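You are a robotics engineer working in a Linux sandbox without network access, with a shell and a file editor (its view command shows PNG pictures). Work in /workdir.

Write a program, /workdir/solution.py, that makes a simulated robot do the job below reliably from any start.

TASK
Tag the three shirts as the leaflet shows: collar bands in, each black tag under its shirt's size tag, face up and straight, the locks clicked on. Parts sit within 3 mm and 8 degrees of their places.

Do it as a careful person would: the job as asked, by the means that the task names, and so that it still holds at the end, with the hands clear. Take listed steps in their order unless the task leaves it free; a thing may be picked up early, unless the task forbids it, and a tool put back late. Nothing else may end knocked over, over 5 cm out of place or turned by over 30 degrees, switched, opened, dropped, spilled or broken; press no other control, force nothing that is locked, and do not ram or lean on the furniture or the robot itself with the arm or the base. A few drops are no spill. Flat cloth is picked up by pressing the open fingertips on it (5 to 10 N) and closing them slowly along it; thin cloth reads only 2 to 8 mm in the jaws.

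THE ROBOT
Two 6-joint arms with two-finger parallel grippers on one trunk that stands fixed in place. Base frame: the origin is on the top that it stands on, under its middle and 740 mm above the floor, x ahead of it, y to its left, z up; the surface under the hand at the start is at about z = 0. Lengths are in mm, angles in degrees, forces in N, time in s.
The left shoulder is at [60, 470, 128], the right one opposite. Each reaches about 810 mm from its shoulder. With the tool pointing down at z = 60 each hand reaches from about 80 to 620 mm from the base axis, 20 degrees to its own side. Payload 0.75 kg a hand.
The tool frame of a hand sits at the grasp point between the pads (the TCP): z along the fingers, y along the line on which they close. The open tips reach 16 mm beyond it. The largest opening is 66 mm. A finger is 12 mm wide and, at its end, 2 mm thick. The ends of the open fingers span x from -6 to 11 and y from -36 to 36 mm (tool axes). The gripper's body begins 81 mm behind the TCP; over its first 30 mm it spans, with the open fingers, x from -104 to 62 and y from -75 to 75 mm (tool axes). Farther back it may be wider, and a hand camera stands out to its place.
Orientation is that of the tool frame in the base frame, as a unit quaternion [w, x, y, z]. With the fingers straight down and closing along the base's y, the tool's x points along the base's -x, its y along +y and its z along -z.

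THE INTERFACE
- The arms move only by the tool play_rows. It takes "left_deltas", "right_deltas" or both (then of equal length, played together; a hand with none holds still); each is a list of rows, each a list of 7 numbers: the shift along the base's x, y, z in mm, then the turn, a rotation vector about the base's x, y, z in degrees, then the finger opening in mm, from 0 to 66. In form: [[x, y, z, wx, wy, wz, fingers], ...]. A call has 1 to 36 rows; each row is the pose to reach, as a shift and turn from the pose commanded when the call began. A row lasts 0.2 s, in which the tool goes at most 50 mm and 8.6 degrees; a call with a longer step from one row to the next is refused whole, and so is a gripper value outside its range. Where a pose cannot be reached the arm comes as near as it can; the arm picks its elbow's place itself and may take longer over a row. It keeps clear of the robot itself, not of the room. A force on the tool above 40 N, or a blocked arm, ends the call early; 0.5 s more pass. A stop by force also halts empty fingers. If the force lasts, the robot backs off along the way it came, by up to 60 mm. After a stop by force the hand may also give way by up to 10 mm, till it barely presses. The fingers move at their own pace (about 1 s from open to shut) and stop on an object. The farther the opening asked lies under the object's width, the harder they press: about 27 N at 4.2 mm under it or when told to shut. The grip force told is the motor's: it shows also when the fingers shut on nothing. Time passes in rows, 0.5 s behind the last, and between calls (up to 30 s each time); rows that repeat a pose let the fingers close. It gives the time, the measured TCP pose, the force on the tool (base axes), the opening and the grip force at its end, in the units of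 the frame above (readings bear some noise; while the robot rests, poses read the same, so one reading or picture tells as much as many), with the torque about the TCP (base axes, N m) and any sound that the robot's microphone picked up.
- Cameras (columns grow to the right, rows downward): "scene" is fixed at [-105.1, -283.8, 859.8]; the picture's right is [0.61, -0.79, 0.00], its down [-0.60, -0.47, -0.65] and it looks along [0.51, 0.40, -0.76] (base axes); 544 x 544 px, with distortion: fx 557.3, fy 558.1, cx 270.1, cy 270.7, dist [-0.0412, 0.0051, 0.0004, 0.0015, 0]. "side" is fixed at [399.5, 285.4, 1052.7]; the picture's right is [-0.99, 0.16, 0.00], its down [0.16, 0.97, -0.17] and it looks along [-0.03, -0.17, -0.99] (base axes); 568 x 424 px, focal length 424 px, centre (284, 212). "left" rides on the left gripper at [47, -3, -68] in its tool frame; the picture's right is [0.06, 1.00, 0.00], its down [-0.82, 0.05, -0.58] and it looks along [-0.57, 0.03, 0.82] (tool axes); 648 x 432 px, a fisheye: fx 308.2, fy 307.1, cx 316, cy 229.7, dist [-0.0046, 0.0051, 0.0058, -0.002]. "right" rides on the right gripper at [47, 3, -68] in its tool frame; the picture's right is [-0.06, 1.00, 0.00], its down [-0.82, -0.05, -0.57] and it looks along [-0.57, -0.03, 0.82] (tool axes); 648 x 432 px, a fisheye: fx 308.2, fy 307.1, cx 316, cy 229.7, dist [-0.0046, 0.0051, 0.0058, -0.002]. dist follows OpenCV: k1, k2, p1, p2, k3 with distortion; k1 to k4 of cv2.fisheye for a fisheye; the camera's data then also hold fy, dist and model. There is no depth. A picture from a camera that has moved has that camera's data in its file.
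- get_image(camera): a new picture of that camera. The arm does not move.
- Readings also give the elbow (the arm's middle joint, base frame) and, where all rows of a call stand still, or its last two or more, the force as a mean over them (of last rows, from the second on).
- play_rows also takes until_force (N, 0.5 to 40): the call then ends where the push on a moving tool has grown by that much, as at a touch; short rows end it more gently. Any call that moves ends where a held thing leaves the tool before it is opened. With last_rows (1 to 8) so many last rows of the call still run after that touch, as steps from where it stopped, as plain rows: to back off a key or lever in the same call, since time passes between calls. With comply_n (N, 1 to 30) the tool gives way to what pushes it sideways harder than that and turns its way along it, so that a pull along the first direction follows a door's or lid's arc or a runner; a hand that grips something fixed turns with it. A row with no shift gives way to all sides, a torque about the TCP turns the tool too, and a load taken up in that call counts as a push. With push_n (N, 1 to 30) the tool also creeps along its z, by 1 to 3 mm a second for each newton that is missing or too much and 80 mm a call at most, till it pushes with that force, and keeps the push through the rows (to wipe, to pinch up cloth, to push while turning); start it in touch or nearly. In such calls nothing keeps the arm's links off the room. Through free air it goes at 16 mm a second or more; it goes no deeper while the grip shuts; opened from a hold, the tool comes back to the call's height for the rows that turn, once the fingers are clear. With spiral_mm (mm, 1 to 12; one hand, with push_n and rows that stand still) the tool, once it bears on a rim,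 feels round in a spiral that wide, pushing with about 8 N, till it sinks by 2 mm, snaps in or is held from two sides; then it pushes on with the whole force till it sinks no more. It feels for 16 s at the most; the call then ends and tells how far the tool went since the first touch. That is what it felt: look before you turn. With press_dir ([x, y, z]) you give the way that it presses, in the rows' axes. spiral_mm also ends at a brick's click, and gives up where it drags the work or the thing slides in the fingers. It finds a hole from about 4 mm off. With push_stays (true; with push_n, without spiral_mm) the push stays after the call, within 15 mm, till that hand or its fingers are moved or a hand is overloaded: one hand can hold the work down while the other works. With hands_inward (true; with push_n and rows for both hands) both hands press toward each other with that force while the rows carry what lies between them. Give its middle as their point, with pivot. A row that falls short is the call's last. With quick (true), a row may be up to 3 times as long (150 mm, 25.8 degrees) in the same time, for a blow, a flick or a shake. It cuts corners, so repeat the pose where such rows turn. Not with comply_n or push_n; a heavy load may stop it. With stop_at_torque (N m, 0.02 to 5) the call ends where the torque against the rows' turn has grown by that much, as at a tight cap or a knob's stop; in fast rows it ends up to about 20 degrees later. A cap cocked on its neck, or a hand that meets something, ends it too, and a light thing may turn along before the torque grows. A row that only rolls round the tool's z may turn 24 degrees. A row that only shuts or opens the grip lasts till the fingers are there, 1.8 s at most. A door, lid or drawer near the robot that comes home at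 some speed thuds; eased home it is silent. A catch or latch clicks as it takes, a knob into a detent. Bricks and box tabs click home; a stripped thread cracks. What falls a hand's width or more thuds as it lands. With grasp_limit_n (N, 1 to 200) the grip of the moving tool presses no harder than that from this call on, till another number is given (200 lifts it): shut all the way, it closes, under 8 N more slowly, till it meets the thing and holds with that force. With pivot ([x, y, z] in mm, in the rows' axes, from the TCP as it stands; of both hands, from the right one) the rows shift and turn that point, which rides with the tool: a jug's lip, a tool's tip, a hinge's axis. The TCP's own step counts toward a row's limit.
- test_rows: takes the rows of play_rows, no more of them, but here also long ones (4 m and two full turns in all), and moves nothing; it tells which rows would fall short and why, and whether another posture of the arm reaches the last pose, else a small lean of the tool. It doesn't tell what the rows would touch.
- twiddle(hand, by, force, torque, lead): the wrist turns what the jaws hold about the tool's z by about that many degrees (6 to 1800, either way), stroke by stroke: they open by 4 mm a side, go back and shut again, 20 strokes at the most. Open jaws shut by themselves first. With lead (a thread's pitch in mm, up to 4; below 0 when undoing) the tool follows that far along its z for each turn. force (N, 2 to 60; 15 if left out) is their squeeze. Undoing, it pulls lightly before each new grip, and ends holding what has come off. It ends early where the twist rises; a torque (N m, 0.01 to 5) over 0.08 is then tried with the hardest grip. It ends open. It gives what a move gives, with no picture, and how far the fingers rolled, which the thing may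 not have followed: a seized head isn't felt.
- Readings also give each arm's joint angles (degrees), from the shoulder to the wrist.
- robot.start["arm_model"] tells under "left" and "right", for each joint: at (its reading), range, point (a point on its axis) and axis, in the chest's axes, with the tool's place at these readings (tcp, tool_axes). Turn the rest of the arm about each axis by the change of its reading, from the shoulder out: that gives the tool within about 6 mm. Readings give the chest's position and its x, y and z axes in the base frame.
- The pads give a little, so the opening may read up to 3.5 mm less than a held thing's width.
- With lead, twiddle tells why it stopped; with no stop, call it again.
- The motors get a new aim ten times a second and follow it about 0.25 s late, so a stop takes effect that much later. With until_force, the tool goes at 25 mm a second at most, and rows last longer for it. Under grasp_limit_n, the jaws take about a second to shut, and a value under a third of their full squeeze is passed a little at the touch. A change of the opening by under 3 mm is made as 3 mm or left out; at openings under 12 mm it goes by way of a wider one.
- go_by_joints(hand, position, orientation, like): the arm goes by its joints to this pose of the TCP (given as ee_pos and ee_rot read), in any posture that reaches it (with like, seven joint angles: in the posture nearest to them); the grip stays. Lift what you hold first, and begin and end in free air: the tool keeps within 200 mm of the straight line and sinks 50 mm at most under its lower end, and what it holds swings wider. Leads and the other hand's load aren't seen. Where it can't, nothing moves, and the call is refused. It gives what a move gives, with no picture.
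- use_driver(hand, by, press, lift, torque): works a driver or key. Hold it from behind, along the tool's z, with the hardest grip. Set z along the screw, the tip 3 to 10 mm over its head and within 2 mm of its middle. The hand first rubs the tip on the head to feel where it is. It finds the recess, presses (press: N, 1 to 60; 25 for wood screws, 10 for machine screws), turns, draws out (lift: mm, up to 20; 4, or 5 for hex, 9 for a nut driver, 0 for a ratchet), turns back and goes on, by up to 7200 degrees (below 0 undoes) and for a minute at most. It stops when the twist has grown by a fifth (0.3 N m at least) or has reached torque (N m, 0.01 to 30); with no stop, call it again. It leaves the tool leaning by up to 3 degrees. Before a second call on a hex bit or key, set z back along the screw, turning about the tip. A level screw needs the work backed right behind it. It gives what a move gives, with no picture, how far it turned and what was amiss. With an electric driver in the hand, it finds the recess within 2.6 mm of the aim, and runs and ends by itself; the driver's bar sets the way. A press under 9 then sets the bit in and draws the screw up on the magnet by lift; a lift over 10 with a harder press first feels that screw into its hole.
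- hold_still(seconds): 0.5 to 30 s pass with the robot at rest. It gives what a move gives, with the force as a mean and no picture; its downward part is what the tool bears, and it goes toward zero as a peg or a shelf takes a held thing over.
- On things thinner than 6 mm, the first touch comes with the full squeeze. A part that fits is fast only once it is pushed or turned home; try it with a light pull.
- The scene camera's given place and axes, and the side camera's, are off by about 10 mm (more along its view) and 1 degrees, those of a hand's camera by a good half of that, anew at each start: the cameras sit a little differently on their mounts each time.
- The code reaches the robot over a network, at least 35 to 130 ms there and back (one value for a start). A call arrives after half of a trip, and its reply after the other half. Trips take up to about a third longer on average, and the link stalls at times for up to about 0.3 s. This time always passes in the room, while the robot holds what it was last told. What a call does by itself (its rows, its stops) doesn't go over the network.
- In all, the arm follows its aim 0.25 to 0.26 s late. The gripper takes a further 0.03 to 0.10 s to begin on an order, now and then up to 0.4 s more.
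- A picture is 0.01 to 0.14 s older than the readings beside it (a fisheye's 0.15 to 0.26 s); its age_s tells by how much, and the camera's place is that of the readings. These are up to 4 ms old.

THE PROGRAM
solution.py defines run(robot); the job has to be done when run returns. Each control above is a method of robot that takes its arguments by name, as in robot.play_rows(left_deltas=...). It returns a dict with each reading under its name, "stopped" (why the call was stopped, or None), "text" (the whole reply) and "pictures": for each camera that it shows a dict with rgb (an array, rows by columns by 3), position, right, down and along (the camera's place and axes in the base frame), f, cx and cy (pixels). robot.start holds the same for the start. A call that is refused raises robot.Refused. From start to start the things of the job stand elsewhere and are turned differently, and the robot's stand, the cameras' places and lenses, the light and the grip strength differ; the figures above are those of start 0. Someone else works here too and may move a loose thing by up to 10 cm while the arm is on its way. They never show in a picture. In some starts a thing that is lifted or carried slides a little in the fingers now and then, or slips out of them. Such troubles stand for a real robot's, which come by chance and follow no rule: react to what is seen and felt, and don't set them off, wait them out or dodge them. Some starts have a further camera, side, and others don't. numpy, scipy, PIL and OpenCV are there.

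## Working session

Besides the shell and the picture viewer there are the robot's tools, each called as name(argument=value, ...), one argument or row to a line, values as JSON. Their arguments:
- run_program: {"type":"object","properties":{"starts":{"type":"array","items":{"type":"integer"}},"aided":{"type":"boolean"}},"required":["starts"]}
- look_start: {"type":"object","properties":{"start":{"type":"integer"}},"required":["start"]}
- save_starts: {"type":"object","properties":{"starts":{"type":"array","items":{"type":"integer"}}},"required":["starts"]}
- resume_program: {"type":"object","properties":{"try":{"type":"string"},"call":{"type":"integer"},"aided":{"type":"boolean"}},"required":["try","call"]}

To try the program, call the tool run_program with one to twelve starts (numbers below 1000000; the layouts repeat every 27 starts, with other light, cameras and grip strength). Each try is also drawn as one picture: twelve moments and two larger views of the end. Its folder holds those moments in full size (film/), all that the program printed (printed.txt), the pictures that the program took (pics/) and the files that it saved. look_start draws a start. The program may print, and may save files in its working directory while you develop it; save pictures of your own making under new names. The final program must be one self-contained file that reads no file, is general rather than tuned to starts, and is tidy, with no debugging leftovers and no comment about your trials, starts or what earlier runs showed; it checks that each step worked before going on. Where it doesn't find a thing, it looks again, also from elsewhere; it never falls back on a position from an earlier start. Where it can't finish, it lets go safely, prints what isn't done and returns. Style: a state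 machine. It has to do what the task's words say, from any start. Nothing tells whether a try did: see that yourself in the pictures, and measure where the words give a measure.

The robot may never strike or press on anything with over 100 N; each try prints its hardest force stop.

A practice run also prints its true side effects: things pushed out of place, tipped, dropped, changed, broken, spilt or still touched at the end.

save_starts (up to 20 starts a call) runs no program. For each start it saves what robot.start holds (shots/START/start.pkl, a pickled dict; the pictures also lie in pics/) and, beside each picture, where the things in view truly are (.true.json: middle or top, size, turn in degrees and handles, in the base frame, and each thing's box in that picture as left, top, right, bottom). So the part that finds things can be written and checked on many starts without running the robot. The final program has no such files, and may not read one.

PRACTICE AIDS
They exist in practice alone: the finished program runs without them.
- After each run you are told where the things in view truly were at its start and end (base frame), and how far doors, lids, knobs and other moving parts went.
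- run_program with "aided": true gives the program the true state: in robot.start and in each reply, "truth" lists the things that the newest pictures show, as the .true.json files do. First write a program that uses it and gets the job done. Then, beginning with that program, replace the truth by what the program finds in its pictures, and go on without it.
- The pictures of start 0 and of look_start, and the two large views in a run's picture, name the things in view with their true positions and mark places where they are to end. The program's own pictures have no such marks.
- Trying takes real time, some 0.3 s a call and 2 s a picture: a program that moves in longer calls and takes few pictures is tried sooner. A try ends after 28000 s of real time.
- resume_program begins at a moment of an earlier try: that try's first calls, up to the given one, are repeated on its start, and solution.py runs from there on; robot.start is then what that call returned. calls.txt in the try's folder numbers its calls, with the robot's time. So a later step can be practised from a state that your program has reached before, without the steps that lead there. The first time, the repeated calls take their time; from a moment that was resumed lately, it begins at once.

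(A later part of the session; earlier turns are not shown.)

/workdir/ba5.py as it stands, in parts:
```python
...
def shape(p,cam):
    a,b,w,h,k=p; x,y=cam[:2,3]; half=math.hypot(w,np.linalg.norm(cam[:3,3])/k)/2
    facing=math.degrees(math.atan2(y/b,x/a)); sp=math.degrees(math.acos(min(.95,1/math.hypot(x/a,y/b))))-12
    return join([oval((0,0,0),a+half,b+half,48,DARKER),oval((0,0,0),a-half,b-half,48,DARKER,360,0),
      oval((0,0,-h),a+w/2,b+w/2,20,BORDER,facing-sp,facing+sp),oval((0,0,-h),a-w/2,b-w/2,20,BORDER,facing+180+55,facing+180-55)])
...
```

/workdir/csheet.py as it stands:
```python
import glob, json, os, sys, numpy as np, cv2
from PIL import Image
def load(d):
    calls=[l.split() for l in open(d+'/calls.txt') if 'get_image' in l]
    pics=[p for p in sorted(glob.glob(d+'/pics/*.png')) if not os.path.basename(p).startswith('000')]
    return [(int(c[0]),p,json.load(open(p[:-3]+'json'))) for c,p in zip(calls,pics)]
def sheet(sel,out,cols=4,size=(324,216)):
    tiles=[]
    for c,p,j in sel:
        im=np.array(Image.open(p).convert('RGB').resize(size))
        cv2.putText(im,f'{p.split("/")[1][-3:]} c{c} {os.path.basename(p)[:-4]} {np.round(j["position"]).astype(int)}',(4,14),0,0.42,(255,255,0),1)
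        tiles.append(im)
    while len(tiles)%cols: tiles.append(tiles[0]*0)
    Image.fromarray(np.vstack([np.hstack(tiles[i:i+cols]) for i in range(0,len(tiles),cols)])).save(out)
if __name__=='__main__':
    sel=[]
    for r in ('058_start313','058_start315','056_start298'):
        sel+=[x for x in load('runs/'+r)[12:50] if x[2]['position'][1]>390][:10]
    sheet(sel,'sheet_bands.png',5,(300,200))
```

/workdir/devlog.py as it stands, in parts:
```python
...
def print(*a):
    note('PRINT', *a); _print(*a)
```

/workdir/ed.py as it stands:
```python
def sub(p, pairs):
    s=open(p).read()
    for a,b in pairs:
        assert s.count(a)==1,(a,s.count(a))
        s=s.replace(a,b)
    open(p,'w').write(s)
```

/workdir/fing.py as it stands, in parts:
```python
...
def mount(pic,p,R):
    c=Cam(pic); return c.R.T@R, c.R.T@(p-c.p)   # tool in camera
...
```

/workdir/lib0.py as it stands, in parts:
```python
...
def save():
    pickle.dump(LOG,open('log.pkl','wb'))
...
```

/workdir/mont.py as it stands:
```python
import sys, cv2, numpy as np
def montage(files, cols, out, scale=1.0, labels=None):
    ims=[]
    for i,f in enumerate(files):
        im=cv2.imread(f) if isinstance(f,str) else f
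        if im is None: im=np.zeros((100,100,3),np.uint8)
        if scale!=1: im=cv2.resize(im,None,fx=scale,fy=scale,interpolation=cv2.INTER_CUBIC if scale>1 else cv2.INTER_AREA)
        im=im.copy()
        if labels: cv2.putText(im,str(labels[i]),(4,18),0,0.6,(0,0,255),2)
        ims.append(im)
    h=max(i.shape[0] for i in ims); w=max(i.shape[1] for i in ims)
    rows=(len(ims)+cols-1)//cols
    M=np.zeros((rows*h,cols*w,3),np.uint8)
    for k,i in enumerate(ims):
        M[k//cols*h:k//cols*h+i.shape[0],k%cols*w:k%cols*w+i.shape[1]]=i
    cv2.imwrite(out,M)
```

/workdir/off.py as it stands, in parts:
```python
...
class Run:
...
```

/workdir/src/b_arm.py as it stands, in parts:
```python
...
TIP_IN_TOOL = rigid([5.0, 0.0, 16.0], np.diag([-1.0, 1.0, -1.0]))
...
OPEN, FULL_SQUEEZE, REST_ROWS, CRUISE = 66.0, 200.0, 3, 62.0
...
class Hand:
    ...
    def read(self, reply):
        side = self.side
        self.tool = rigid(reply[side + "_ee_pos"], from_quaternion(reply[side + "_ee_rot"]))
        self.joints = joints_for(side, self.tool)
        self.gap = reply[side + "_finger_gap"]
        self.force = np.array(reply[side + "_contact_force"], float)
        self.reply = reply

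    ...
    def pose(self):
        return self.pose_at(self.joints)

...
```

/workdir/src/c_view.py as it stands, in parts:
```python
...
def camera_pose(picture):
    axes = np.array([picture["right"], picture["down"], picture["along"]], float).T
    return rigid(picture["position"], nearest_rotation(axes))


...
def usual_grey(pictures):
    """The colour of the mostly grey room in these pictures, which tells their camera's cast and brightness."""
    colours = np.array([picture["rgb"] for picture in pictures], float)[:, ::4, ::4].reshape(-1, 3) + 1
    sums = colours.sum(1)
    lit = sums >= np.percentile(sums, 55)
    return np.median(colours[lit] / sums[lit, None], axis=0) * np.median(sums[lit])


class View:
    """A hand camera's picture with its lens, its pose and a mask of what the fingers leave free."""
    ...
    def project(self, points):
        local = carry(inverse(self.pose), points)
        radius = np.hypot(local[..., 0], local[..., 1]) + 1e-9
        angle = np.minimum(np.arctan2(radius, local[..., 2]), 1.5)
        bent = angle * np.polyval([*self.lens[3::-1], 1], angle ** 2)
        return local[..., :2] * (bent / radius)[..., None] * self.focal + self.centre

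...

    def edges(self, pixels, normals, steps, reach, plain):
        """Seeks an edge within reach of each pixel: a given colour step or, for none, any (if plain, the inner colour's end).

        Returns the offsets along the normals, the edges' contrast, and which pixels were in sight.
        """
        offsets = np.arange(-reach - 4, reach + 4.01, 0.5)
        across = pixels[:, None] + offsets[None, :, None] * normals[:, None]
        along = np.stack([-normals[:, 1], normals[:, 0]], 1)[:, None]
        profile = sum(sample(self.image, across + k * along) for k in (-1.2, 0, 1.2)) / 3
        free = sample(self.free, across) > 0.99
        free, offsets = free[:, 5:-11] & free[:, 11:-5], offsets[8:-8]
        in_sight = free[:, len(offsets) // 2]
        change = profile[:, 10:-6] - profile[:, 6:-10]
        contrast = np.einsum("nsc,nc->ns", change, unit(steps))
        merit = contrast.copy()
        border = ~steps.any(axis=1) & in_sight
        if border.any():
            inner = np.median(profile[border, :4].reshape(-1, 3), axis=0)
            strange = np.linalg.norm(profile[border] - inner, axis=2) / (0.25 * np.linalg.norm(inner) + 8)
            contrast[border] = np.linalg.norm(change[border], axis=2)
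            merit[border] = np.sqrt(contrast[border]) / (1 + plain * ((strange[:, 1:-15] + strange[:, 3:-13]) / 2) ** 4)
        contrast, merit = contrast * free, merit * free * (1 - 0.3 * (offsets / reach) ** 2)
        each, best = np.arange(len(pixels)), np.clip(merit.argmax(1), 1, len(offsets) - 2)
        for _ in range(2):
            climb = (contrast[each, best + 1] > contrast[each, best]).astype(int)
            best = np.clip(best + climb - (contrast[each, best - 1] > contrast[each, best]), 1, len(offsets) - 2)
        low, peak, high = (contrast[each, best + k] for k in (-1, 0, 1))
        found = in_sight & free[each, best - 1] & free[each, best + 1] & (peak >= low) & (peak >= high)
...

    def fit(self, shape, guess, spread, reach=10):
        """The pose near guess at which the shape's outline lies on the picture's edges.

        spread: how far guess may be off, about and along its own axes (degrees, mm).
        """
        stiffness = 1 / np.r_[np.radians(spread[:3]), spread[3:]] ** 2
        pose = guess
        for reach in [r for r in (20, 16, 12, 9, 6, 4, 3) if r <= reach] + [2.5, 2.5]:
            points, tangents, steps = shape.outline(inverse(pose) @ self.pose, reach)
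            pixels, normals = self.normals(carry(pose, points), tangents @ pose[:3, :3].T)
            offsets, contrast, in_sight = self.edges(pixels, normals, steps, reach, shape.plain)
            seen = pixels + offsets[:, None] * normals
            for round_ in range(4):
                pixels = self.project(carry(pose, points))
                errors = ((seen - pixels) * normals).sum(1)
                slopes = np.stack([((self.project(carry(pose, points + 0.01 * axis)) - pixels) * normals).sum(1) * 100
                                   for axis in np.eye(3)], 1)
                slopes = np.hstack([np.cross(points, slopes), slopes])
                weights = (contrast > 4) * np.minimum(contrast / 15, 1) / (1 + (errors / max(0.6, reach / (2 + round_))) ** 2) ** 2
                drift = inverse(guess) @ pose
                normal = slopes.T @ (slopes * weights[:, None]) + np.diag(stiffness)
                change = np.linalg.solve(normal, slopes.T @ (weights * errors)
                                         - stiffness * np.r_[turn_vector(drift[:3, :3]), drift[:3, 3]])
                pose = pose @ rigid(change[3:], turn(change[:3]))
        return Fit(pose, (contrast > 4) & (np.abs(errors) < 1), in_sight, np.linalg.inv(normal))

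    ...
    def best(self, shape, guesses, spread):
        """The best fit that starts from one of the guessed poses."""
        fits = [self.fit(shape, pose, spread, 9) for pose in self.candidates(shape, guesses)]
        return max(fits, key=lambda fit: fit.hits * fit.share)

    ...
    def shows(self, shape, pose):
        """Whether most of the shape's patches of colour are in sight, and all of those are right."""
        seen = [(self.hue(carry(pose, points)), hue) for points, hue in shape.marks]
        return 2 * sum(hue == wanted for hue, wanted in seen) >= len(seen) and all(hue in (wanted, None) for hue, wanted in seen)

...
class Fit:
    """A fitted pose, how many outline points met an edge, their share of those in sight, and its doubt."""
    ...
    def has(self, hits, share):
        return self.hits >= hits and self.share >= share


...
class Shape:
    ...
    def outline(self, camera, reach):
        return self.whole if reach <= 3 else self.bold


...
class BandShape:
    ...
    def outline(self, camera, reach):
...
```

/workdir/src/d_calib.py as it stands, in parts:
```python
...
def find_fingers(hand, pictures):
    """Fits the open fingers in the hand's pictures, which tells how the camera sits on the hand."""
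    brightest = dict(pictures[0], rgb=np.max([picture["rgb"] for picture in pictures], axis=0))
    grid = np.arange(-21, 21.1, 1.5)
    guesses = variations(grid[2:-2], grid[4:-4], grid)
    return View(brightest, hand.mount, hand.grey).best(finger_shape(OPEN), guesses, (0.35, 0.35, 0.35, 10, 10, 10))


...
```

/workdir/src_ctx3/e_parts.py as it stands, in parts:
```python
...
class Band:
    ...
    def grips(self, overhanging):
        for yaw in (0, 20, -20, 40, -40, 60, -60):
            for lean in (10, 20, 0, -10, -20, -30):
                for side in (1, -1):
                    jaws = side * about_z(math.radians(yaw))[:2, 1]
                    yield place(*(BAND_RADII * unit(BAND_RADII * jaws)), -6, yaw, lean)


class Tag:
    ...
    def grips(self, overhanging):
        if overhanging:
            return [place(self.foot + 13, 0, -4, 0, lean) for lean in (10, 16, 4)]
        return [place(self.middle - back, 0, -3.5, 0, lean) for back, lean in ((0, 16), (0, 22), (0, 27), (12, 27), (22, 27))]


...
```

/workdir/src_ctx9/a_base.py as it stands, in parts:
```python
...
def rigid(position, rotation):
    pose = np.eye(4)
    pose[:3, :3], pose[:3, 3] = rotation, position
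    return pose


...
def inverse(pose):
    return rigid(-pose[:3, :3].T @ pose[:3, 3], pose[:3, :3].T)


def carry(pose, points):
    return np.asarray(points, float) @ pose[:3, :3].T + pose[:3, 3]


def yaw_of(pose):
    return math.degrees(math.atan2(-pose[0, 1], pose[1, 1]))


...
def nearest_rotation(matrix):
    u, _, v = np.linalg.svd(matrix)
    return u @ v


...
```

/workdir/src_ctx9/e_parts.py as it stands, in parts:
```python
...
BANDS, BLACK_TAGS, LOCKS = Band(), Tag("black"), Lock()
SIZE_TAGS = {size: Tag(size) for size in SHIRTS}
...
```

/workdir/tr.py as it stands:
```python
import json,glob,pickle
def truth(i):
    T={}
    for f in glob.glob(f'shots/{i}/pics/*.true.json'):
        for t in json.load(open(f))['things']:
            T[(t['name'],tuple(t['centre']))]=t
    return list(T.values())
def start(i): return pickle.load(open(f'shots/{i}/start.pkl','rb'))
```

View /workdir/s456.png

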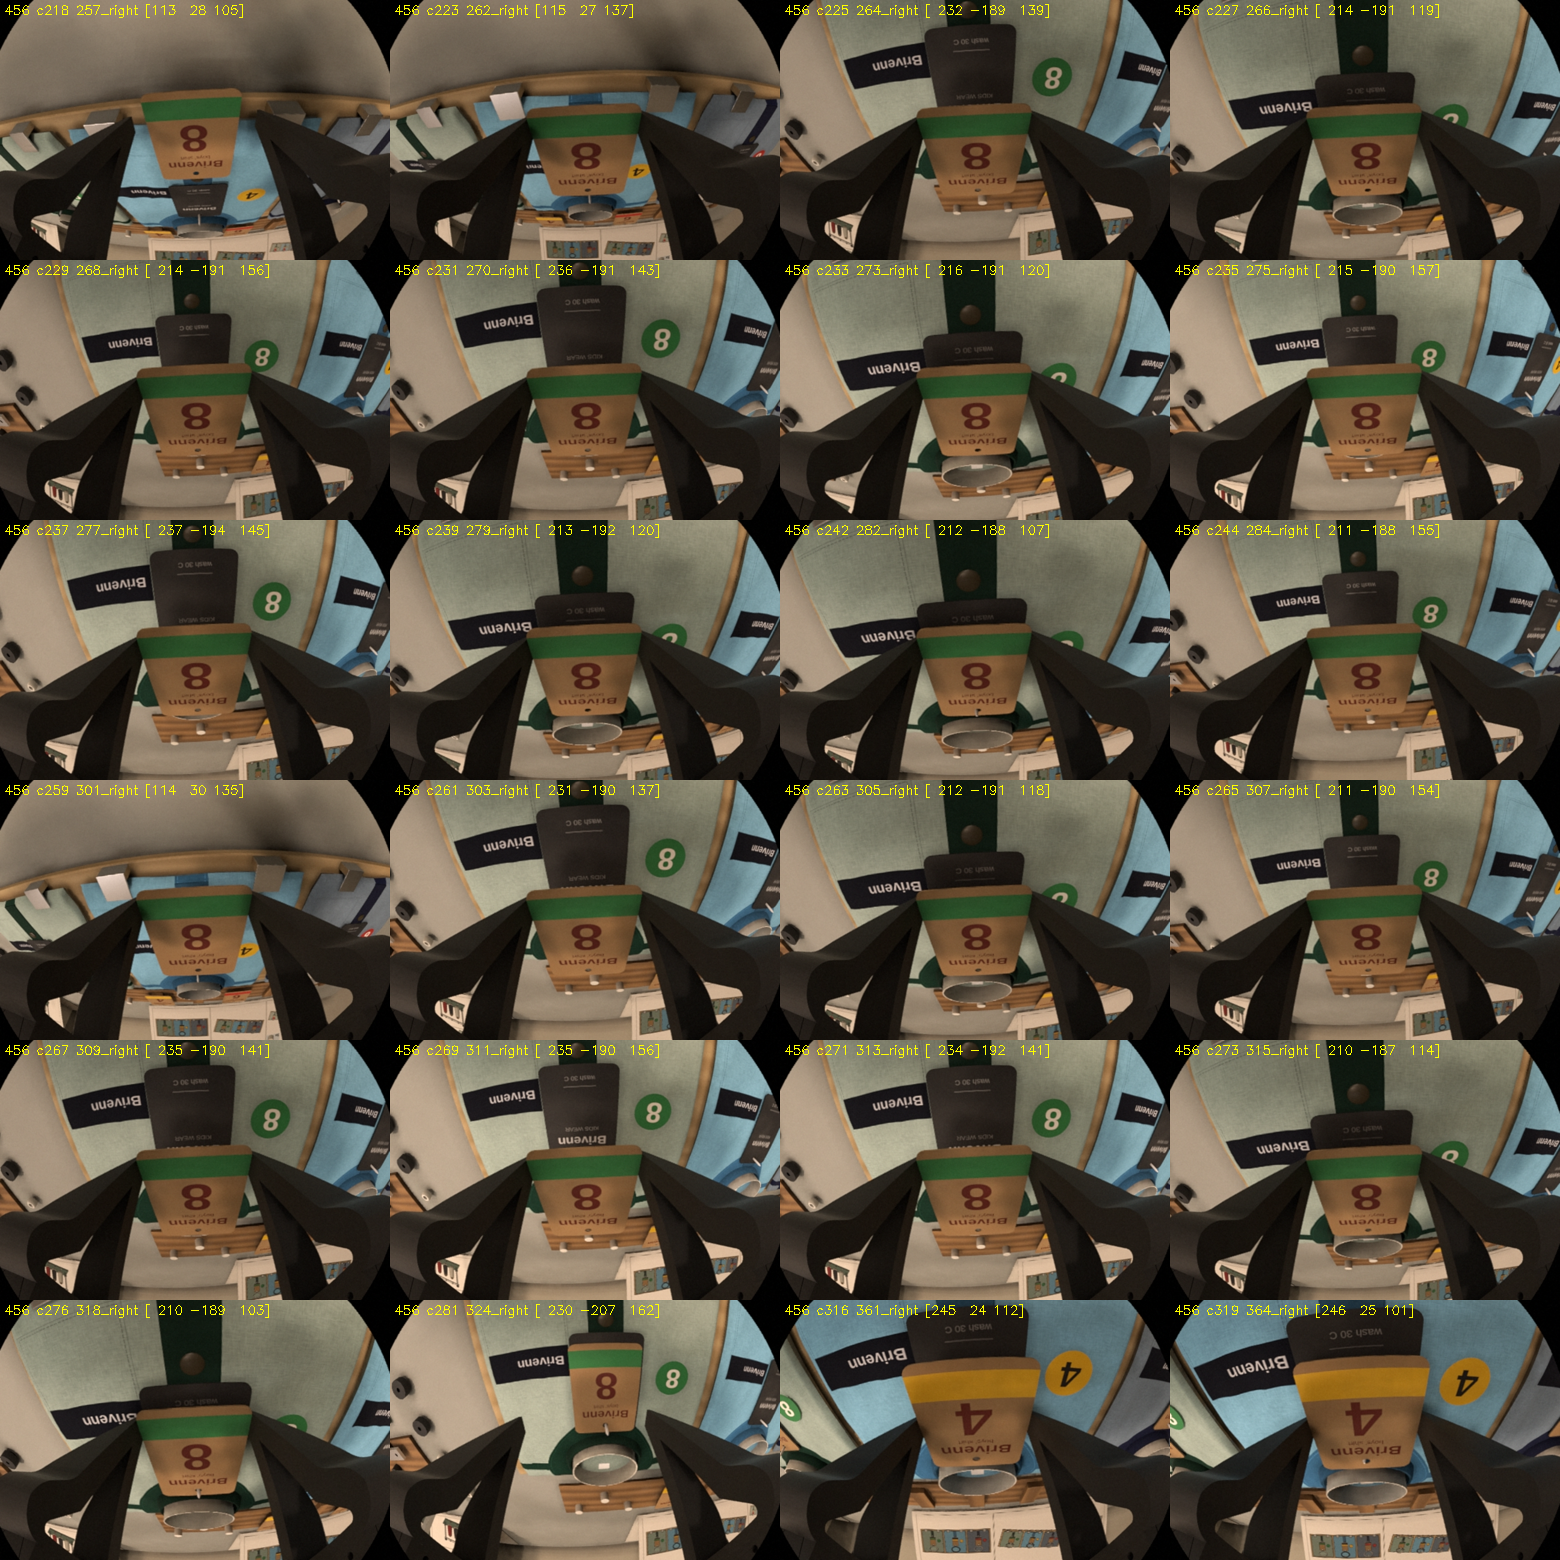

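```bash
cd /workdir && cat > hv.py <<'EOF'
import sys, importlib, types
from csheet import *
S=types.ModuleType('S')
for f in sorted(glob.glob('/workdir/src/*.py')): exec(compile(open(f).read(),f,'exec'),S.__dict__)
S.note=lambda *a:None
globals().update({k:v for k,v in S.__dict__.items() if not k.startswith('__')})
np.set_printoptions(precision=2,suppress=True,linewidth=170)
_fi=Fit.__init__
def _f(s,pose,hit,in_sight,cov): _fi(s,pose,hit,in_sight,cov); s.hit,s.in_sight=hit,in_sight
Fit.__init__=_f
def rgb(p): return np.array(Image.open(p).convert('RGB'))
def show(p): return np.r_[p[:3,3],yaw_of(p),np.degrees(p[0,2]),np.degrees(p[1,2])]
class R:
    def __init__(s,d):
        s.L=load(d); s.mount={}; s.grey={}
        for side,fs in (('right',s.L[:5]),('left',s.L[5:12])):
            pics=[dict(j,rgb=rgb(p)) for _,p,j in fs]; k=1 if side=='left' else -1
            h=types.SimpleNamespace(grey=usual_grey(pics),mount=inverse(TIP_IN_TOOL)@rigid([47,-3*k,-68],nearest_rotation(np.array([[.06*k,1,0],[-.82,.05*k,-.58],[-.57,.03*k,.82]]).T)))
            f=find_fingers(h,pics); s.mount[side]=inverse(f.pose)@h.mount if f.has(60,.7) else h.mount; s.grey[side]=h.grey
    def view(s,i,gap=OPEN,gain=1):
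        c,p,j=s.L[i]; side='left' if 'left' in p else 'right'; pose=camera_pose(j)
        return View(dict(j,rgb=rgb(p)*gain),pose,s.grey[side],pose@inverse(s.mount[side]),gap)
def draw(V,shape,fit,scale=3,size=(780,640),at=None):
    im=cv2.resize(np.uint8(np.clip(V.image,0,255)),None,fx=scale,fy=scale,interpolation=cv2.INTER_CUBIC)
    px=V.project(carry(fit.pose,shape.outline(inverse(fit.pose)@V.pose,2.5)[0]))
    for p,h,i in zip(px,fit.hit,fit.in_sight):
        q=(p+.5)*scale-.5; cv2.circle(im,(int(q[0]*16),int(q[1]*16)),32,(0,255,0) if h else (255,0,0) if i else (0,128,255),-1,cv2.LINE_AA,4)
    c=px.mean(0)*scale
    return cv2.getRectSubPix(im,size,(float(c[0]),float(c[1])))
def grid(t,cols,out):
    t=list(t)
    while len(t)%cols: t.append(t[0]*0)
    Image.fromarray(np.vstack([np.hstack(t[i:i+cols]) for i in range(0,len(t),cols)])).save(out)
EOF
cat > h1.py <<'EOF'
from hv import *
r=R('runs/066_start456'); k=SIZE_TAGS[8]; print(r.grey)
V=r.view(64,54.5); f=max((V.best(k.shape,V.hand@k.slides@inverse(g),k.slide) for g in k.grips[3:17:2]),key=lambda f:f.hits*f.share)
held=inverse(V.hand)@f.pose; print(f.hits,f.share,show(inverse(held))); t=[]
for i in range(64,74):
    V=r.view(i,54.5); f=V.fit(k.shape,V.hand@held,k.slide); print(i,r.L[i][0],f.hits,round(f.share,2),show(inverse(held)@inverse(V.hand)@f.pose),end=' | balanced ')
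    if i in(64,66,69,73): t.append(draw(V,k.shape,f))
    V=r.view(i,54.5,131/r.grey['right']); f=V.fit(k.shape,V.hand@held,k.slide); print(f.hits,round(f.share,2))
grid(t,2,'h1.png')
EOF
python3 h1.py
```

```text
{'right': array([163.2 , 144.29, 121.67]), 'left': array([123.76, 122.36, 104.88])}
84 0.8571428571428571 [-61.03   0.03  -5.88   0.27  -9.24   0.07]
64 223 84 0.86 [ 0.01 -0.    0.   -0.   -0.01 -0.01] | balanced 84 0.86
65 225 56 0.56 [ 0.38 -0.36  1.93 -0.84 -2.48  0.85] | balanced 58 0.58
66 227 55 0.56 [ 0.11  0.04  0.3  -0.02 -0.38  0.12] | balanced 76 0.78
67 229 61 0.62 [ 0.6  -0.22  2.31 -0.47 -3.18  0.61] | balanced 64 0.64
68 231 60 0.6 [ 0.31 -0.58  2.73 -1.29 -3.28  1.71] | balanced 60 0.61
69 233 59 0.6 [ 0.61  0.04  0.81 -0.03 -1.45  0.2 ] | balanced 61 0.62
70 235 65 0.66 [ 0.49  0.17  1.37  0.37 -1.99 -0.36] | balanced 65 0.66
71 237 62 0.63 [ 0.3  -0.23  1.74 -0.65 -2.19  0.83] | balanced 66 0.67
72 239 74 0.76 [-0.06  0.04  0.13  0.01 -0.04  0.1 ] | balanced 78 0.8
73 242 56 0.57 [ 0.43 -0.3   1.69 -0.72 -2.3   0.78] | balanced 60 0.61
```

View /workdir/h1.png

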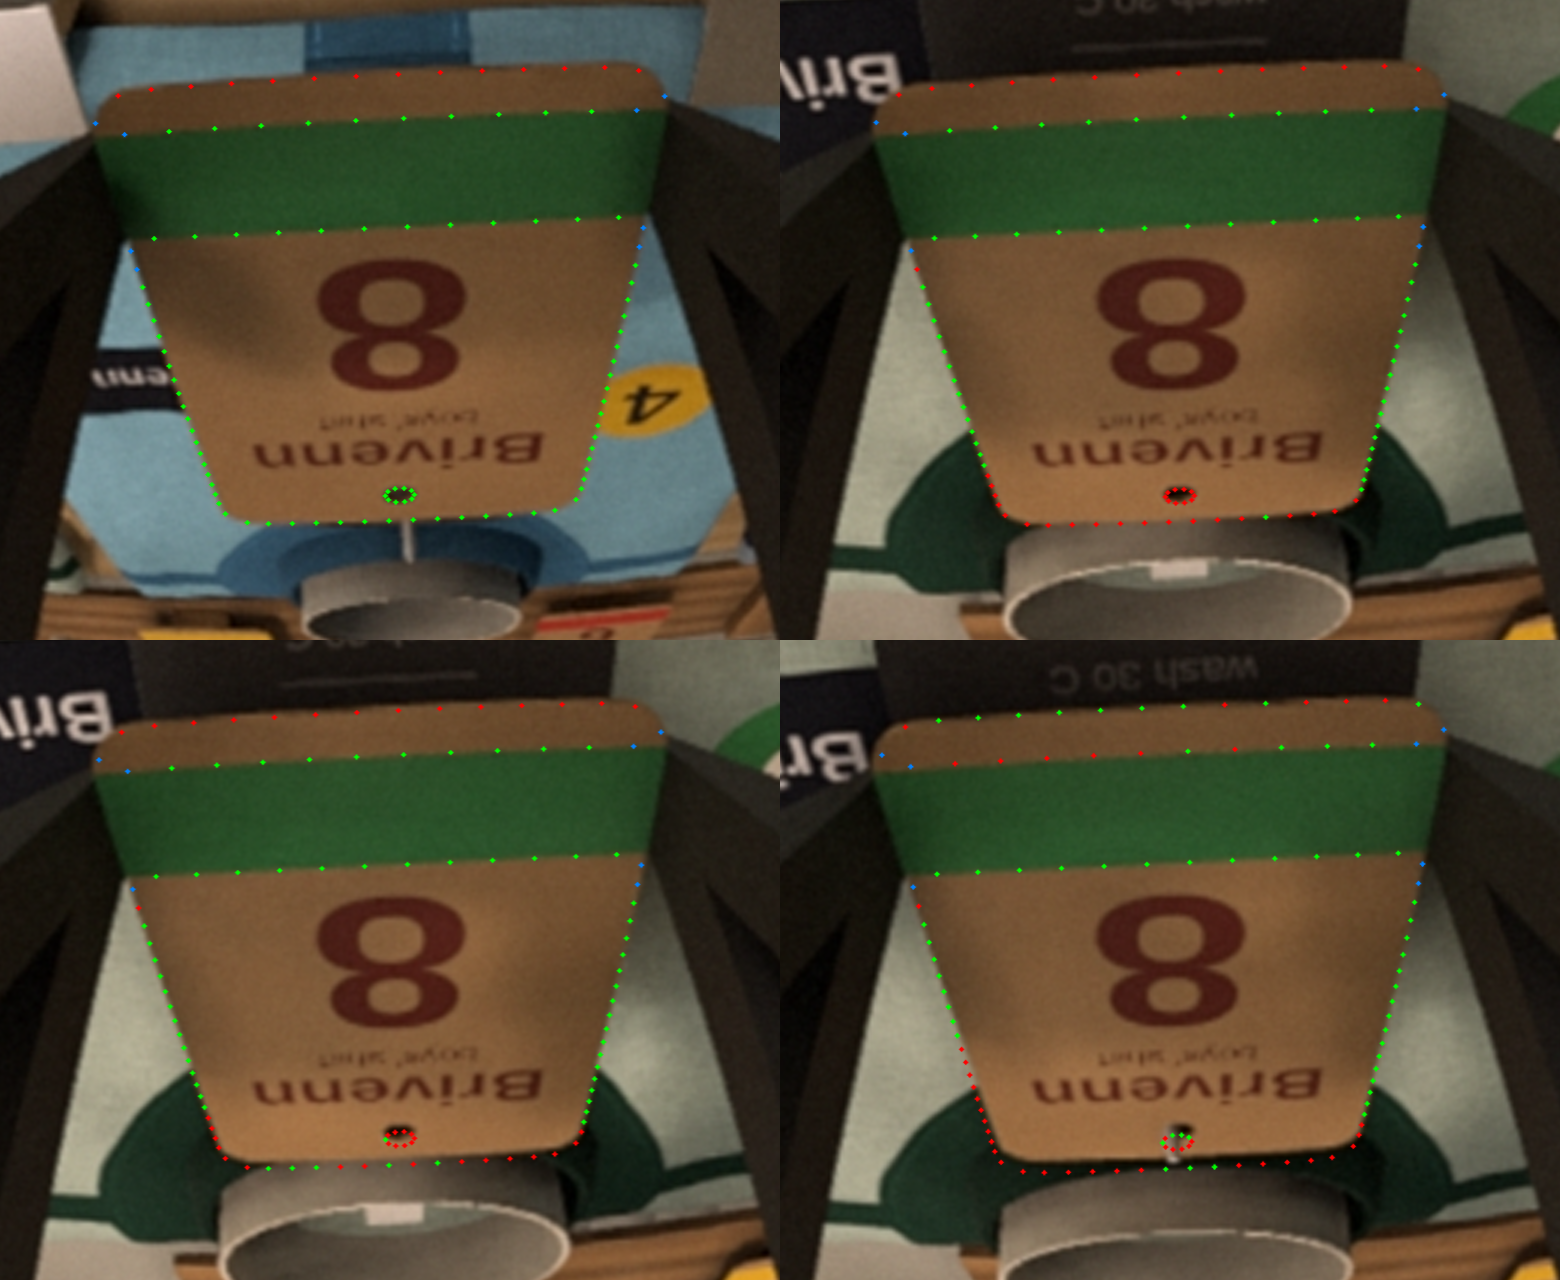

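```bash
cd /workdir && cat > h2.py <<'EOF'
from hv import *
import pickle
cv2.setNumThreads(1)
KINDS={'black':BLACK_TAGS,**SIZE_TAGS}
def work(d):
    r=R(d); out=[]; P=[np.array(x[2]['position']) for x in r.L]; side=['left' in x[1] for x in r.L]
    for i in range(30,len(P)-2):
        if side[i]==side[i-1] and P[i-1][2]<110 and np.linalg.norm(P[i][:2]-P[i-1][:2])<8 and 122<P[i][2]<145:
            V=r.view(i,54.5); best=None
            gs=(0,) if P[i][0]>300 else (13,)
            for n,k in KINDS.items():
                for g in gs:
                    f=V.best(k.shape,V.hand@k.slides@inverse(k.grips[g]),k.slide)
                    if f.has(40,.6) and V.shows(k.shape,f.pose) and (best is None or f.share>best[1].share): best=n,f
            if best:
                seq=[i]
                while side[seq[-1]+1]==side[i] and P[seq[-1]+1][2]<159 and r.L[seq[-1]+1][0]-r.L[seq[-1]][0]<=4+2*(P[seq[-1]+1][2]<110): seq.append(seq[-1]+1)
                out.append((best[0],inverse(V.hand)@best[1].pose,seq))
    return d,r.mount,r.grey,out
if __name__=='__main__':
    from multiprocessing import Pool
    res=Pool(2).map(work,sorted(glob.glob('runs/05[68]_*')+glob.glob('runs/066_*')),1)
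    pickle.dump(res,open('held.pkl','wb')); print(sum(len(x[3]) for x in res),sum(len(s[2]) for x in res for s in x[3]))
EOF
time OMP_NUM_THREADS=1 python3 h2.py; grep -n "def see_held" -A16 src/f_job.py
```

```text
236 856
104:    def see_held(self, shape=None):
105-        """Measures how the part sits in the fingers; returns the picture with the part masked."""
106-        hand, kind = self.hand, self.part.kind
107-        view, shape = hand.look(), shape or kind.held_shape
108-        fit = view.fit(shape, hand.pose @ self.held, kind.slide)
109-        if fit.share < 0.8:
110-            slid = view.best(shape, hand.pose @ kind.slides @ self.held, kind.slide)
111-            fit = slid if slid.share > fit.share + 0.15 and slid.hits > fit.hits else fit
112-        note("held", kind.name, fit, hand.pose @ self.held)
113-        if not fit.has(*kind.held_plainly):
114-            raise Setback(f"the {kind.name} is not in the fingers as it should be")
115-        self.held = inverse(hand.pose) @ fit.pose
116-        view.hide_part(kind, fit.pose)
117-        return view
118-
119-    def spot_shirts(self, picture, *hidden):
120-        """Notes the shirts that this picture shows well, anywhere in it; hidden: kinds and poses of parts that cover them."""
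real	2m35.823s
user	4m44.632s
sys	0m14.211s
```

```bash
cd /workdir && cat > h3.py <<'EOF'
from hv import *
import pickle, inspect, textwrap, re
cv2.setNumThreads(1)
KINDS={'black':BLACK_TAGS,**SIZE_TAGS}
src=open('src/c_view.py').read(); body=textwrap.dedent(src[src.index('    def edges('):src.index('    def fit(')])
OLD='''        inner = np.median(profile[border, :4].reshape(-1, 3), axis=0)
        strange = np.linalg.norm(profile[border] - inner, axis=2) / (0.25 * np.linalg.norm(inner) + 8)
'''
assert OLD in body
def make(new):
    g=dict(S.__dict__); exec(body.replace(OLD,new),g); return g['edges']
def local(n): return make(f'''        nearest = np.linalg.norm(pixels[border, None] - pixels[border], axis=2).argsort(1)[:, :{n}]
        inner = np.median(profile[border, :4].mean(1)[nearest], axis=1, keepdims=True)
        strange = np.linalg.norm(profile[border] - inner, axis=2) / (0.25 * np.linalg.norm(inner, axis=2) + 8)
''')
VAR={'old':(make(OLD),(10,)),'narrow':(make(OLD),(10,3)),'local15':(local(15),(10,)),'local21':(local(21),(10,)),'local21+narrow':(local(21),(10,3))}
def work(x):
    d,mount,grey,out=x; r=R.__new__(R); r.L,r.mount,r.grey=load(d),mount,grey; res=[]
    for n,held0,seq in out:
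        k=KINDS[n]; Vs=[r.view(i,54.5) for i in seq]
        for name,(edges,reaches) in VAR.items():
            View.edges=edges; held=held0
            for i,V in zip(seq,Vs):
                fit=max((V.fit(k.shape,V.hand@held,k.slide,reach) for reach in reaches),key=lambda f:f.hits)
                if fit.share<0.8:
                    slid=V.best(k.shape,V.hand@k.slides@held,k.slide)
                    fit=slid if slid.share>fit.share+.15 and slid.hits>fit.hits else fit
                new=inverse(V.hand)@fit.pose
                res.append((name,d,n,i,fit.hits,fit.share,np.linalg.norm((new-held)[:3,3]),new[:3,3]))
                if fit.has(30,.6): held=new
    return res
if __name__=='__main__':
    from multiprocessing import Pool
    res=sum(Pool(2).map(work,pickle.load(open('held.pkl','rb')),1),[]); pickle.dump(res,open('h3.pkl','wb'))
    for name in VAR:
        for grp in (('black',),(4,6,8)):
            a=[x for x in res if x[0]==name and x[2] in grp]; s=np.array([x[5] for x in a]); j=np.array([x[6] for x in a])
            print(name.ljust(15),str(grp).ljust(10),len(a),'share',np.percentile(s,[0,1,5,25,50]),'<.6:',(s<.6).sum(),'<.7:',(s<.7).sum(),'<.8:',(s<.8).sum(),'jump>1:',(j>1).sum(),'>2:',(j>2).sum())
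EOF
time OMP_NUM_THREADS=1 python3 h3.py
```

```text
old             ('black',) 376 share [0.77 0.79 0.82 0.87 0.9 ] <.6: 0 <.7: 0 <.8: 7 jump>1: 5 >2: 5
old             (4, 6, 8)  480 share [0.52 0.61 0.76 0.85 0.88] <.6: 4 <.7: 13 <.8: 49 jump>1: 28 >2: 11
narrow          ('black',) 376 share [0.77 0.8  0.83 0.87 0.9 ] <.6: 0 <.7: 0 <.8: 5 jump>1: 5 >2: 5
narrow          (4, 6, 8)  480 share [0.69 0.75 0.79 0.85 0.88] <.6: 0 <.7: 1 <.8: 39 jump>1: 10 >2: 6
local15         ('black',) 376 share [0.75 0.79 0.82 0.87 0.9 ] <.6: 0 <.7: 0 <.8: 7 jump>1: 5 >2: 5
local15         (4, 6, 8)  480 share [0.74 0.76 0.8  0.85 0.88] <.6: 0 <.7: 0 <.8: 28 jump>1: 10 >2: 6
local21         ('black',) 376 share [0.76 0.8  0.82 0.87 0.9 ] <.6: 0 <.7: 0 <.8: 6 jump>1: 5 >2: 5
local21         (4, 6, 8)  480 share [0.74 0.76 0.8  0.85 0.88] <.6: 0 <.7: 0 <.8: 28 jump>1: 10 >2: 6
local21+narrow  ('black',) 376 share [0.76 0.8  0.83 0.87 0.9 ] <.6: 0 <.7: 0 <.8: 5 jump>1: 5 >2: 5
local21+narrow  (4, 6, 8)  480 share [0.74 0.76 0.8  0.85 0.88] <.6: 0 <.7: 0 <.8: 28 jump>1: 10 >2: 6
real	1m21.727s
user	2m31.288s
sys	0m2.179s
```

```bash
cd /workdir && cat > h4.py <<'EOF'
from off import *
import textwrap, collections
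cv2.setNumThreads(1)
src=open('src/c_view.py').read(); body=textwrap.dedent(src[src.index('    def edges('):src.index('    def fit(')])
OLD='''        inner = np.median(profile[border, :4].reshape(-1, 3), axis=0)
        strange = np.linalg.norm(profile[border] - inner, axis=2) / (0.25 * np.linalg.norm(inner) + 8)
'''
def make(new):
    g=dict(globals()); exec(body.replace(OLD,new),g); return g['edges']
NEW='''        nearest = np.linalg.norm(pixels[border, None] - pixels[border], axis=2).argsort(1)[:, :21]
        inner = np.median(profile[border, :4].mean(1)[nearest], axis=1, keepdims=True)
        strange = np.linalg.norm(profile[border] - inner, axis=2) / (0.25 * np.linalg.norm(inner, axis=2) + 8)
'''
E=[make(OLD),make(NEW)]
def work(d):
    R=Run(d); out=[]; last=None
    for f in R.fits:
        n=f['shape']
        if not n or n.startswith('SHIRTS') or f['fn']=='best' or R.D['views'][f['view']]['pic'].get('call') not in R.pics: continue
        if last!=f['view']: V=R.view(f['view'],False); last=f['view']
        r=[]
        for e in E:
            View.edges=e; r.append(getattr(V,f['fn'])(eval(n),f['guess'],*f['args'],**f['kw']))
        ctx='survey' if f['fn']=='fit' and len(f['args'])>1 else 'held' if f['fn']=='fit' else f"search{f['args'][1]}"
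        out.append((n if 'TAGS' not in n or 'black' in n else 'size',ctx,d,f['view'],r[0].hits,r[0].share,r[1].hits,r[1].share,(r[1].pose-r[0].pose)[:3,3],V.shows(eval(n),r[0].pose),V.shows(eval(n),r[1].pose),r[1].pose[:3,3]))
    return out
if __name__=='__main__':
    from multiprocessing import Pool
    res=sum(Pool(2).map(work,sorted(glob.glob('runs/04[56]_*')+glob.glob('runs/05[045]_*')),1),[]); pickle.dump(res,open('h4.pkl','wb'))
    G=collections.defaultdict(list)
    for x in res: G[x[:2]].append(x)
    for k,v in sorted(G.items()):
        if k[1]=='survey':
            need=(34,.75) if k[0]=='LOCK' else (50,.7)
            a=[x[4]>=need[0] and x[5]>=need[1] and x[9] for x in v]; b=[x[6]>=need[0] and x[7]>=need[1] and x[10] for x in v]
            print(k,len(v),'pass',sum(a),sum(b),'new',[x[11].round().tolist() for x,p,q in zip(v,a,b) if q and not p][:8],'lost',[x[11].round().tolist() for x,p,q in zip(v,a,b) if p and not q][:8])
        else:
            d=np.array([np.linalg.norm(x[8]) for x in v])
            print(k,len(v),np.percentile([x[5] for x in v],[0,5,25,50]),np.percentile([x[7] for x in v],[0,5,25,50]),'shift',np.percentile(d,[50,95,100]))
EOF
time OMP_NUM_THREADS=1 python3 h4.py
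```

```text
('BAND', 'held') 110 [0.82 0.87 0.92 0.95] [0.86 0.9  0.93 0.96] shift [0.01 0.06 0.14]
('BAND', 'search15') 41 [0.81 0.85 0.92 0.95] [0.81 0.83 0.9  0.94] shift [0.03 0.42 2.52]
('BAND', 'search3') 40 [0.8  0.87 0.9  0.93] [0.79 0.87 0.89 0.92] shift [0.   0.08 0.38]
('BAND', 'survey') 1161 pass 85 84 new [] lost [[511.0, 424.0, 21.0]]
('HELD_LOCK', 'held') 194 [0.58 0.79 0.89 0.95] [0.58 0.79 0.89 0.95] shift [0. 0. 0.]
('LOCK', 'search0') 107 [0.8  0.89 0.94 0.96] [0.8  0.88 0.92 0.94] shift [0.   0.01 0.02]
('LOCK', 'search15') 73 [0.86 0.86 0.88 0.92] [0.84 0.85 0.88 0.9 ] shift [0.01 0.09 0.31]
('LOCK', 'search3') 73 [0.84 0.86 0.9  0.94] [0.84 0.86 0.9  0.92] shift [0.01 0.1  0.9 ]
('LOCK', 'survey') 1566 pass 133 126 new [[519.0, -169.0, 18.0], [516.0, -113.0, 19.0], [536.0, -252.0, 19.0], [504.0, -134.0, 18.0]] lost [[478.0, -152.0, 18.0], [484.0, -215.0, 19.0], [474.0, -153.0, 19.0], [513.0, -198.0, 19.0], [469.0, -177.0, 18.0], [476.0, -187.0, 19.0], [473.0, -170.0, 19.0], [525.0, -179.0, 19.0]]
('SEATED_BAND', 'held') 30 [0.9  0.92 0.95 0.97] [0.92 0.92 0.95 0.97] shift [0.   0.01 0.02]
('SEATED_BAND', 'search5') 30 [0.8  0.87 0.92 0.95] [0.8  0.87 0.92 0.95] shift [0.   0.01 0.02]
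("TAGS['black']", 'held') 126 [0.71 0.78 0.85 0.9 ] [0.76 0.81 0.86 0.9 ] shift [0.   0.05 2.16]
("TAGS['black']", 'search15') 35 [0.9  0.94 0.98 1.  ] [0.91 0.93 0.98 1.  ] shift [0.   0.03 2.46]
("TAGS['black']", 'search3') 35 [0.71 0.84 0.95 0.98] [0.7  0.81 0.95 0.98] shift [0.   0.62 1.06]
("TAGS['black']", 'search5') 30 [0.77 0.83 0.88 0.89] [0.77 0.83 0.87 0.88] shift [0.   0.01 0.07]
("TAGS['black']", 'survey') 973 pass 79 79 new [[534.0, 140.0, 15.0], [519.0, 157.0, 15.0]] lost [[525.0, -7.0, 13.0], [535.0, 5.0, 15.0]]
('size', 'held') 141 [0.64 0.8  0.84 0.87] [0.76 0.8  0.85 0.87] shift [0.   0.01 1.25]
('size', 'search15') 43 [0.97 0.98 0.98 1.  ] [0.97 0.98 0.98 1.  ] shift [0.   0.01 0.01]
('size', 'search3') 43 [0.92 0.94 0.96 0.97] [0.92 0.94 0.96 0.97] shift [0.   0.01 0.01]
('size', 'search5') 78 [0.82 0.84 0.89 0.92] [0.81 0.84 0.89 0.92] shift [0.   0.02 0.15]
('size', 'search6') 18 [0.87 0.88 0.94 0.96] [0.87 0.88 0.94 0.96] shift [0.   0.05 0.05]
('size', 'survey') 3058 pass 86 84 new [] lost [[549.0, 52.0, 15.0], [510.0, 267.0, 15.0]]
real	2m42.545s
user	4m57.003s
sys	0m6.549s
```

```bash
cd /workdir && python3 - <<'EOF'
from csheet import *
sel=[x for x in load('runs/066_start449')[12:55] if x[2]['position'][1]>390][:15]
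while len(sel)%5: sel.append(sel[-1])
for r in ('066_start467','066_start451'):
    a=load('runs/'+r); P=[x[2]['position'] for x in a]
    i=next(i for i in range(len(a)-35,len(a)) if P[i][0]>350 and P[i][2]>170)
    sel+=a[i-2:i+3]
sheet(sel,'s449.png',5,(300,200))
EOF
```

```text
(no output)
```

View /workdir/s449.png

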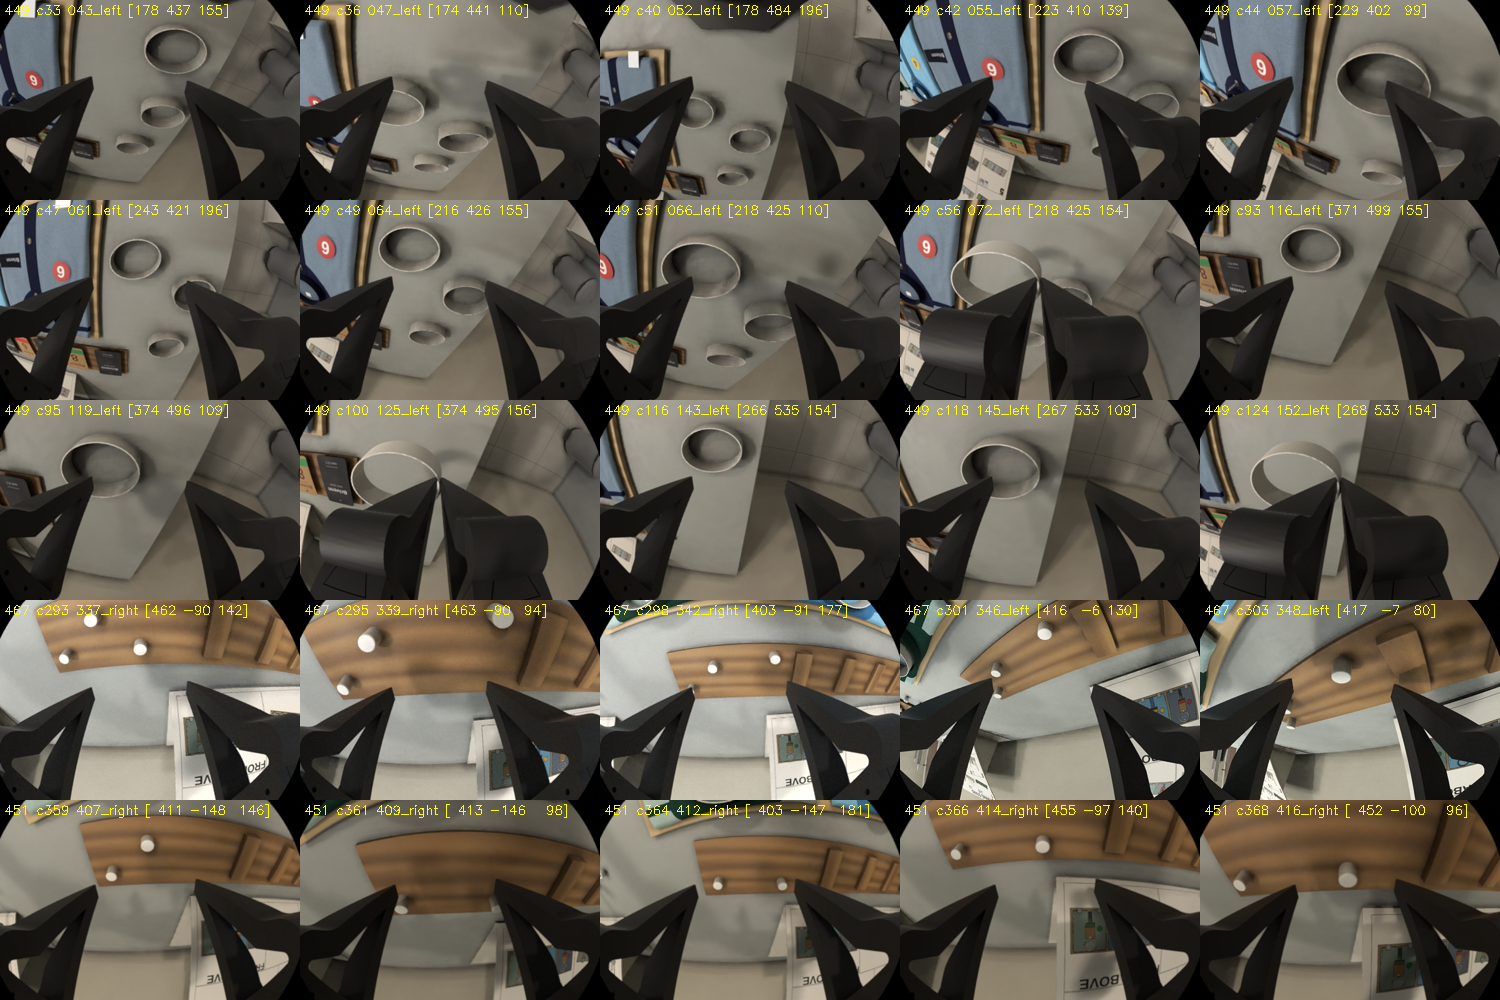

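```bash
cd /workdir && cat > h5.py <<'EOF'
from off import *
import collections
G=collections.defaultdict(list)
for d in sorted(glob.glob('runs/04[56]_*')+glob.glob('runs/05[045]_*')):
    R=Run(d)
    for f in R.fits:
        n=f['shape']
        if not n or n.startswith('SHIRTS') or f['fn']!='fit' or len(f['args'])>1 or R.D['views'][f['view']]['pic'].get('call') not in R.pics: continue
        V=R.view(f['view'],False); a,b=(V.fit(eval(n),f['guess'],f['args'][0],r) for r in (9,3))
        G[n[:4]].append((b.hits>a.hits,round(float(np.linalg.norm((a.pose-b.pose)[:3,3])),2),a.hits,b.hits,round(float(a.share),2),round(float(b.share),2),d[5:],f['view']))
for k,v in G.items(): print(k,len(v),'narrow wins',sum(x[0] for x in v),sorted([x[1:] for x in v if x[0] and x[1]>0.3],reverse=True)[:8])
EOF
python3 h5.py
```

```text
BAND 110 narrow wins 17 []
SEAT 30 narrow wins 3 []
TAGS 267 narrow wins 32 [(1.25, 66, 84, 0.65, 0.85, '055_start211', 87), (0.77, 50, 54, 0.71, 0.76, '055_start2', 72), (0.74, 62, 68, 0.9, 0.96, '055_start147', 57), (0.66, 53, 55, 0.76, 0.8, '050_start211', 67), (0.62, 49, 52, 0.72, 0.74, '055_start2', 74), (0.52, 53, 54, 0.78, 0.78, '045_start15', 59), (0.48, 64, 79, 0.64, 0.8, '050_start211', 87), (0.46, 65, 66, 0.93, 0.94, '045_start19', 56)]
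HELD 194 narrow wins 10 [(2.89, 13, 18, 0.68, 0.95, '054_start108', 41), (1.97, 11, 14, 0.58, 0.7, '055_start211', 126)]
```

```bash
cd /workdir && python3 - <<'EOF'
from ed import sub
sub('src/f_job.py',[('''        fit = view.fit(shape, hand.pose @ self.held, kind.slide)
''','''        fit = max((view.fit(shape, hand.pose @ self.held, kind.slide, reach) for reach in (9, 3)), key=lambda fit: fit.hits)
''')])
sub('src/c_view.py',[('def fit(self, shape, guess, spread, reach=10):','def fit(self, shape, guess, spread, reach):')])
EOF
./fin.sh && cp solution.py final_d.py && diff final_c.py final_d.py; grep -n "\.fit(" solution.py; python3 -m pyflakes solution.py 2>/dev/null
```

```text
467c467
<     def fit(self, shape, guess, spread, reach=10):
---
>     def fit(self, shape, guess, spread, reach):
1175c1175
<         fit = view.fit(shape, hand.pose @ self.held, kind.slide)
---
>         fit = max((view.fit(shape, hand.pose @ self.held, kind.slide, reach) for reach in (9, 3)), key=lambda fit: fit.hits)
514:        fits = [self.fit(shape, pose, spread, 9) for pose in self.candidates(shape, guesses)]
1175:        fit = max((view.fit(shape, hand.pose @ self.held, kind.slide, reach) for reach in (9, 3)), key=lambda fit: fit.hits)
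1192:                guess = view.fit(SHIRTS[4], guess, (3, 3, 3, 8, 8, 8), 9).pose
1198:                    fit = view.fit(shirt.shape, guess, (3, 3, 3, 8, 8, 8), 6)
1207:            sightings = [(view, view.fit(kind.shape, guess, (1, 1, kind.loose[2], 5, 5, 2), 4))
```

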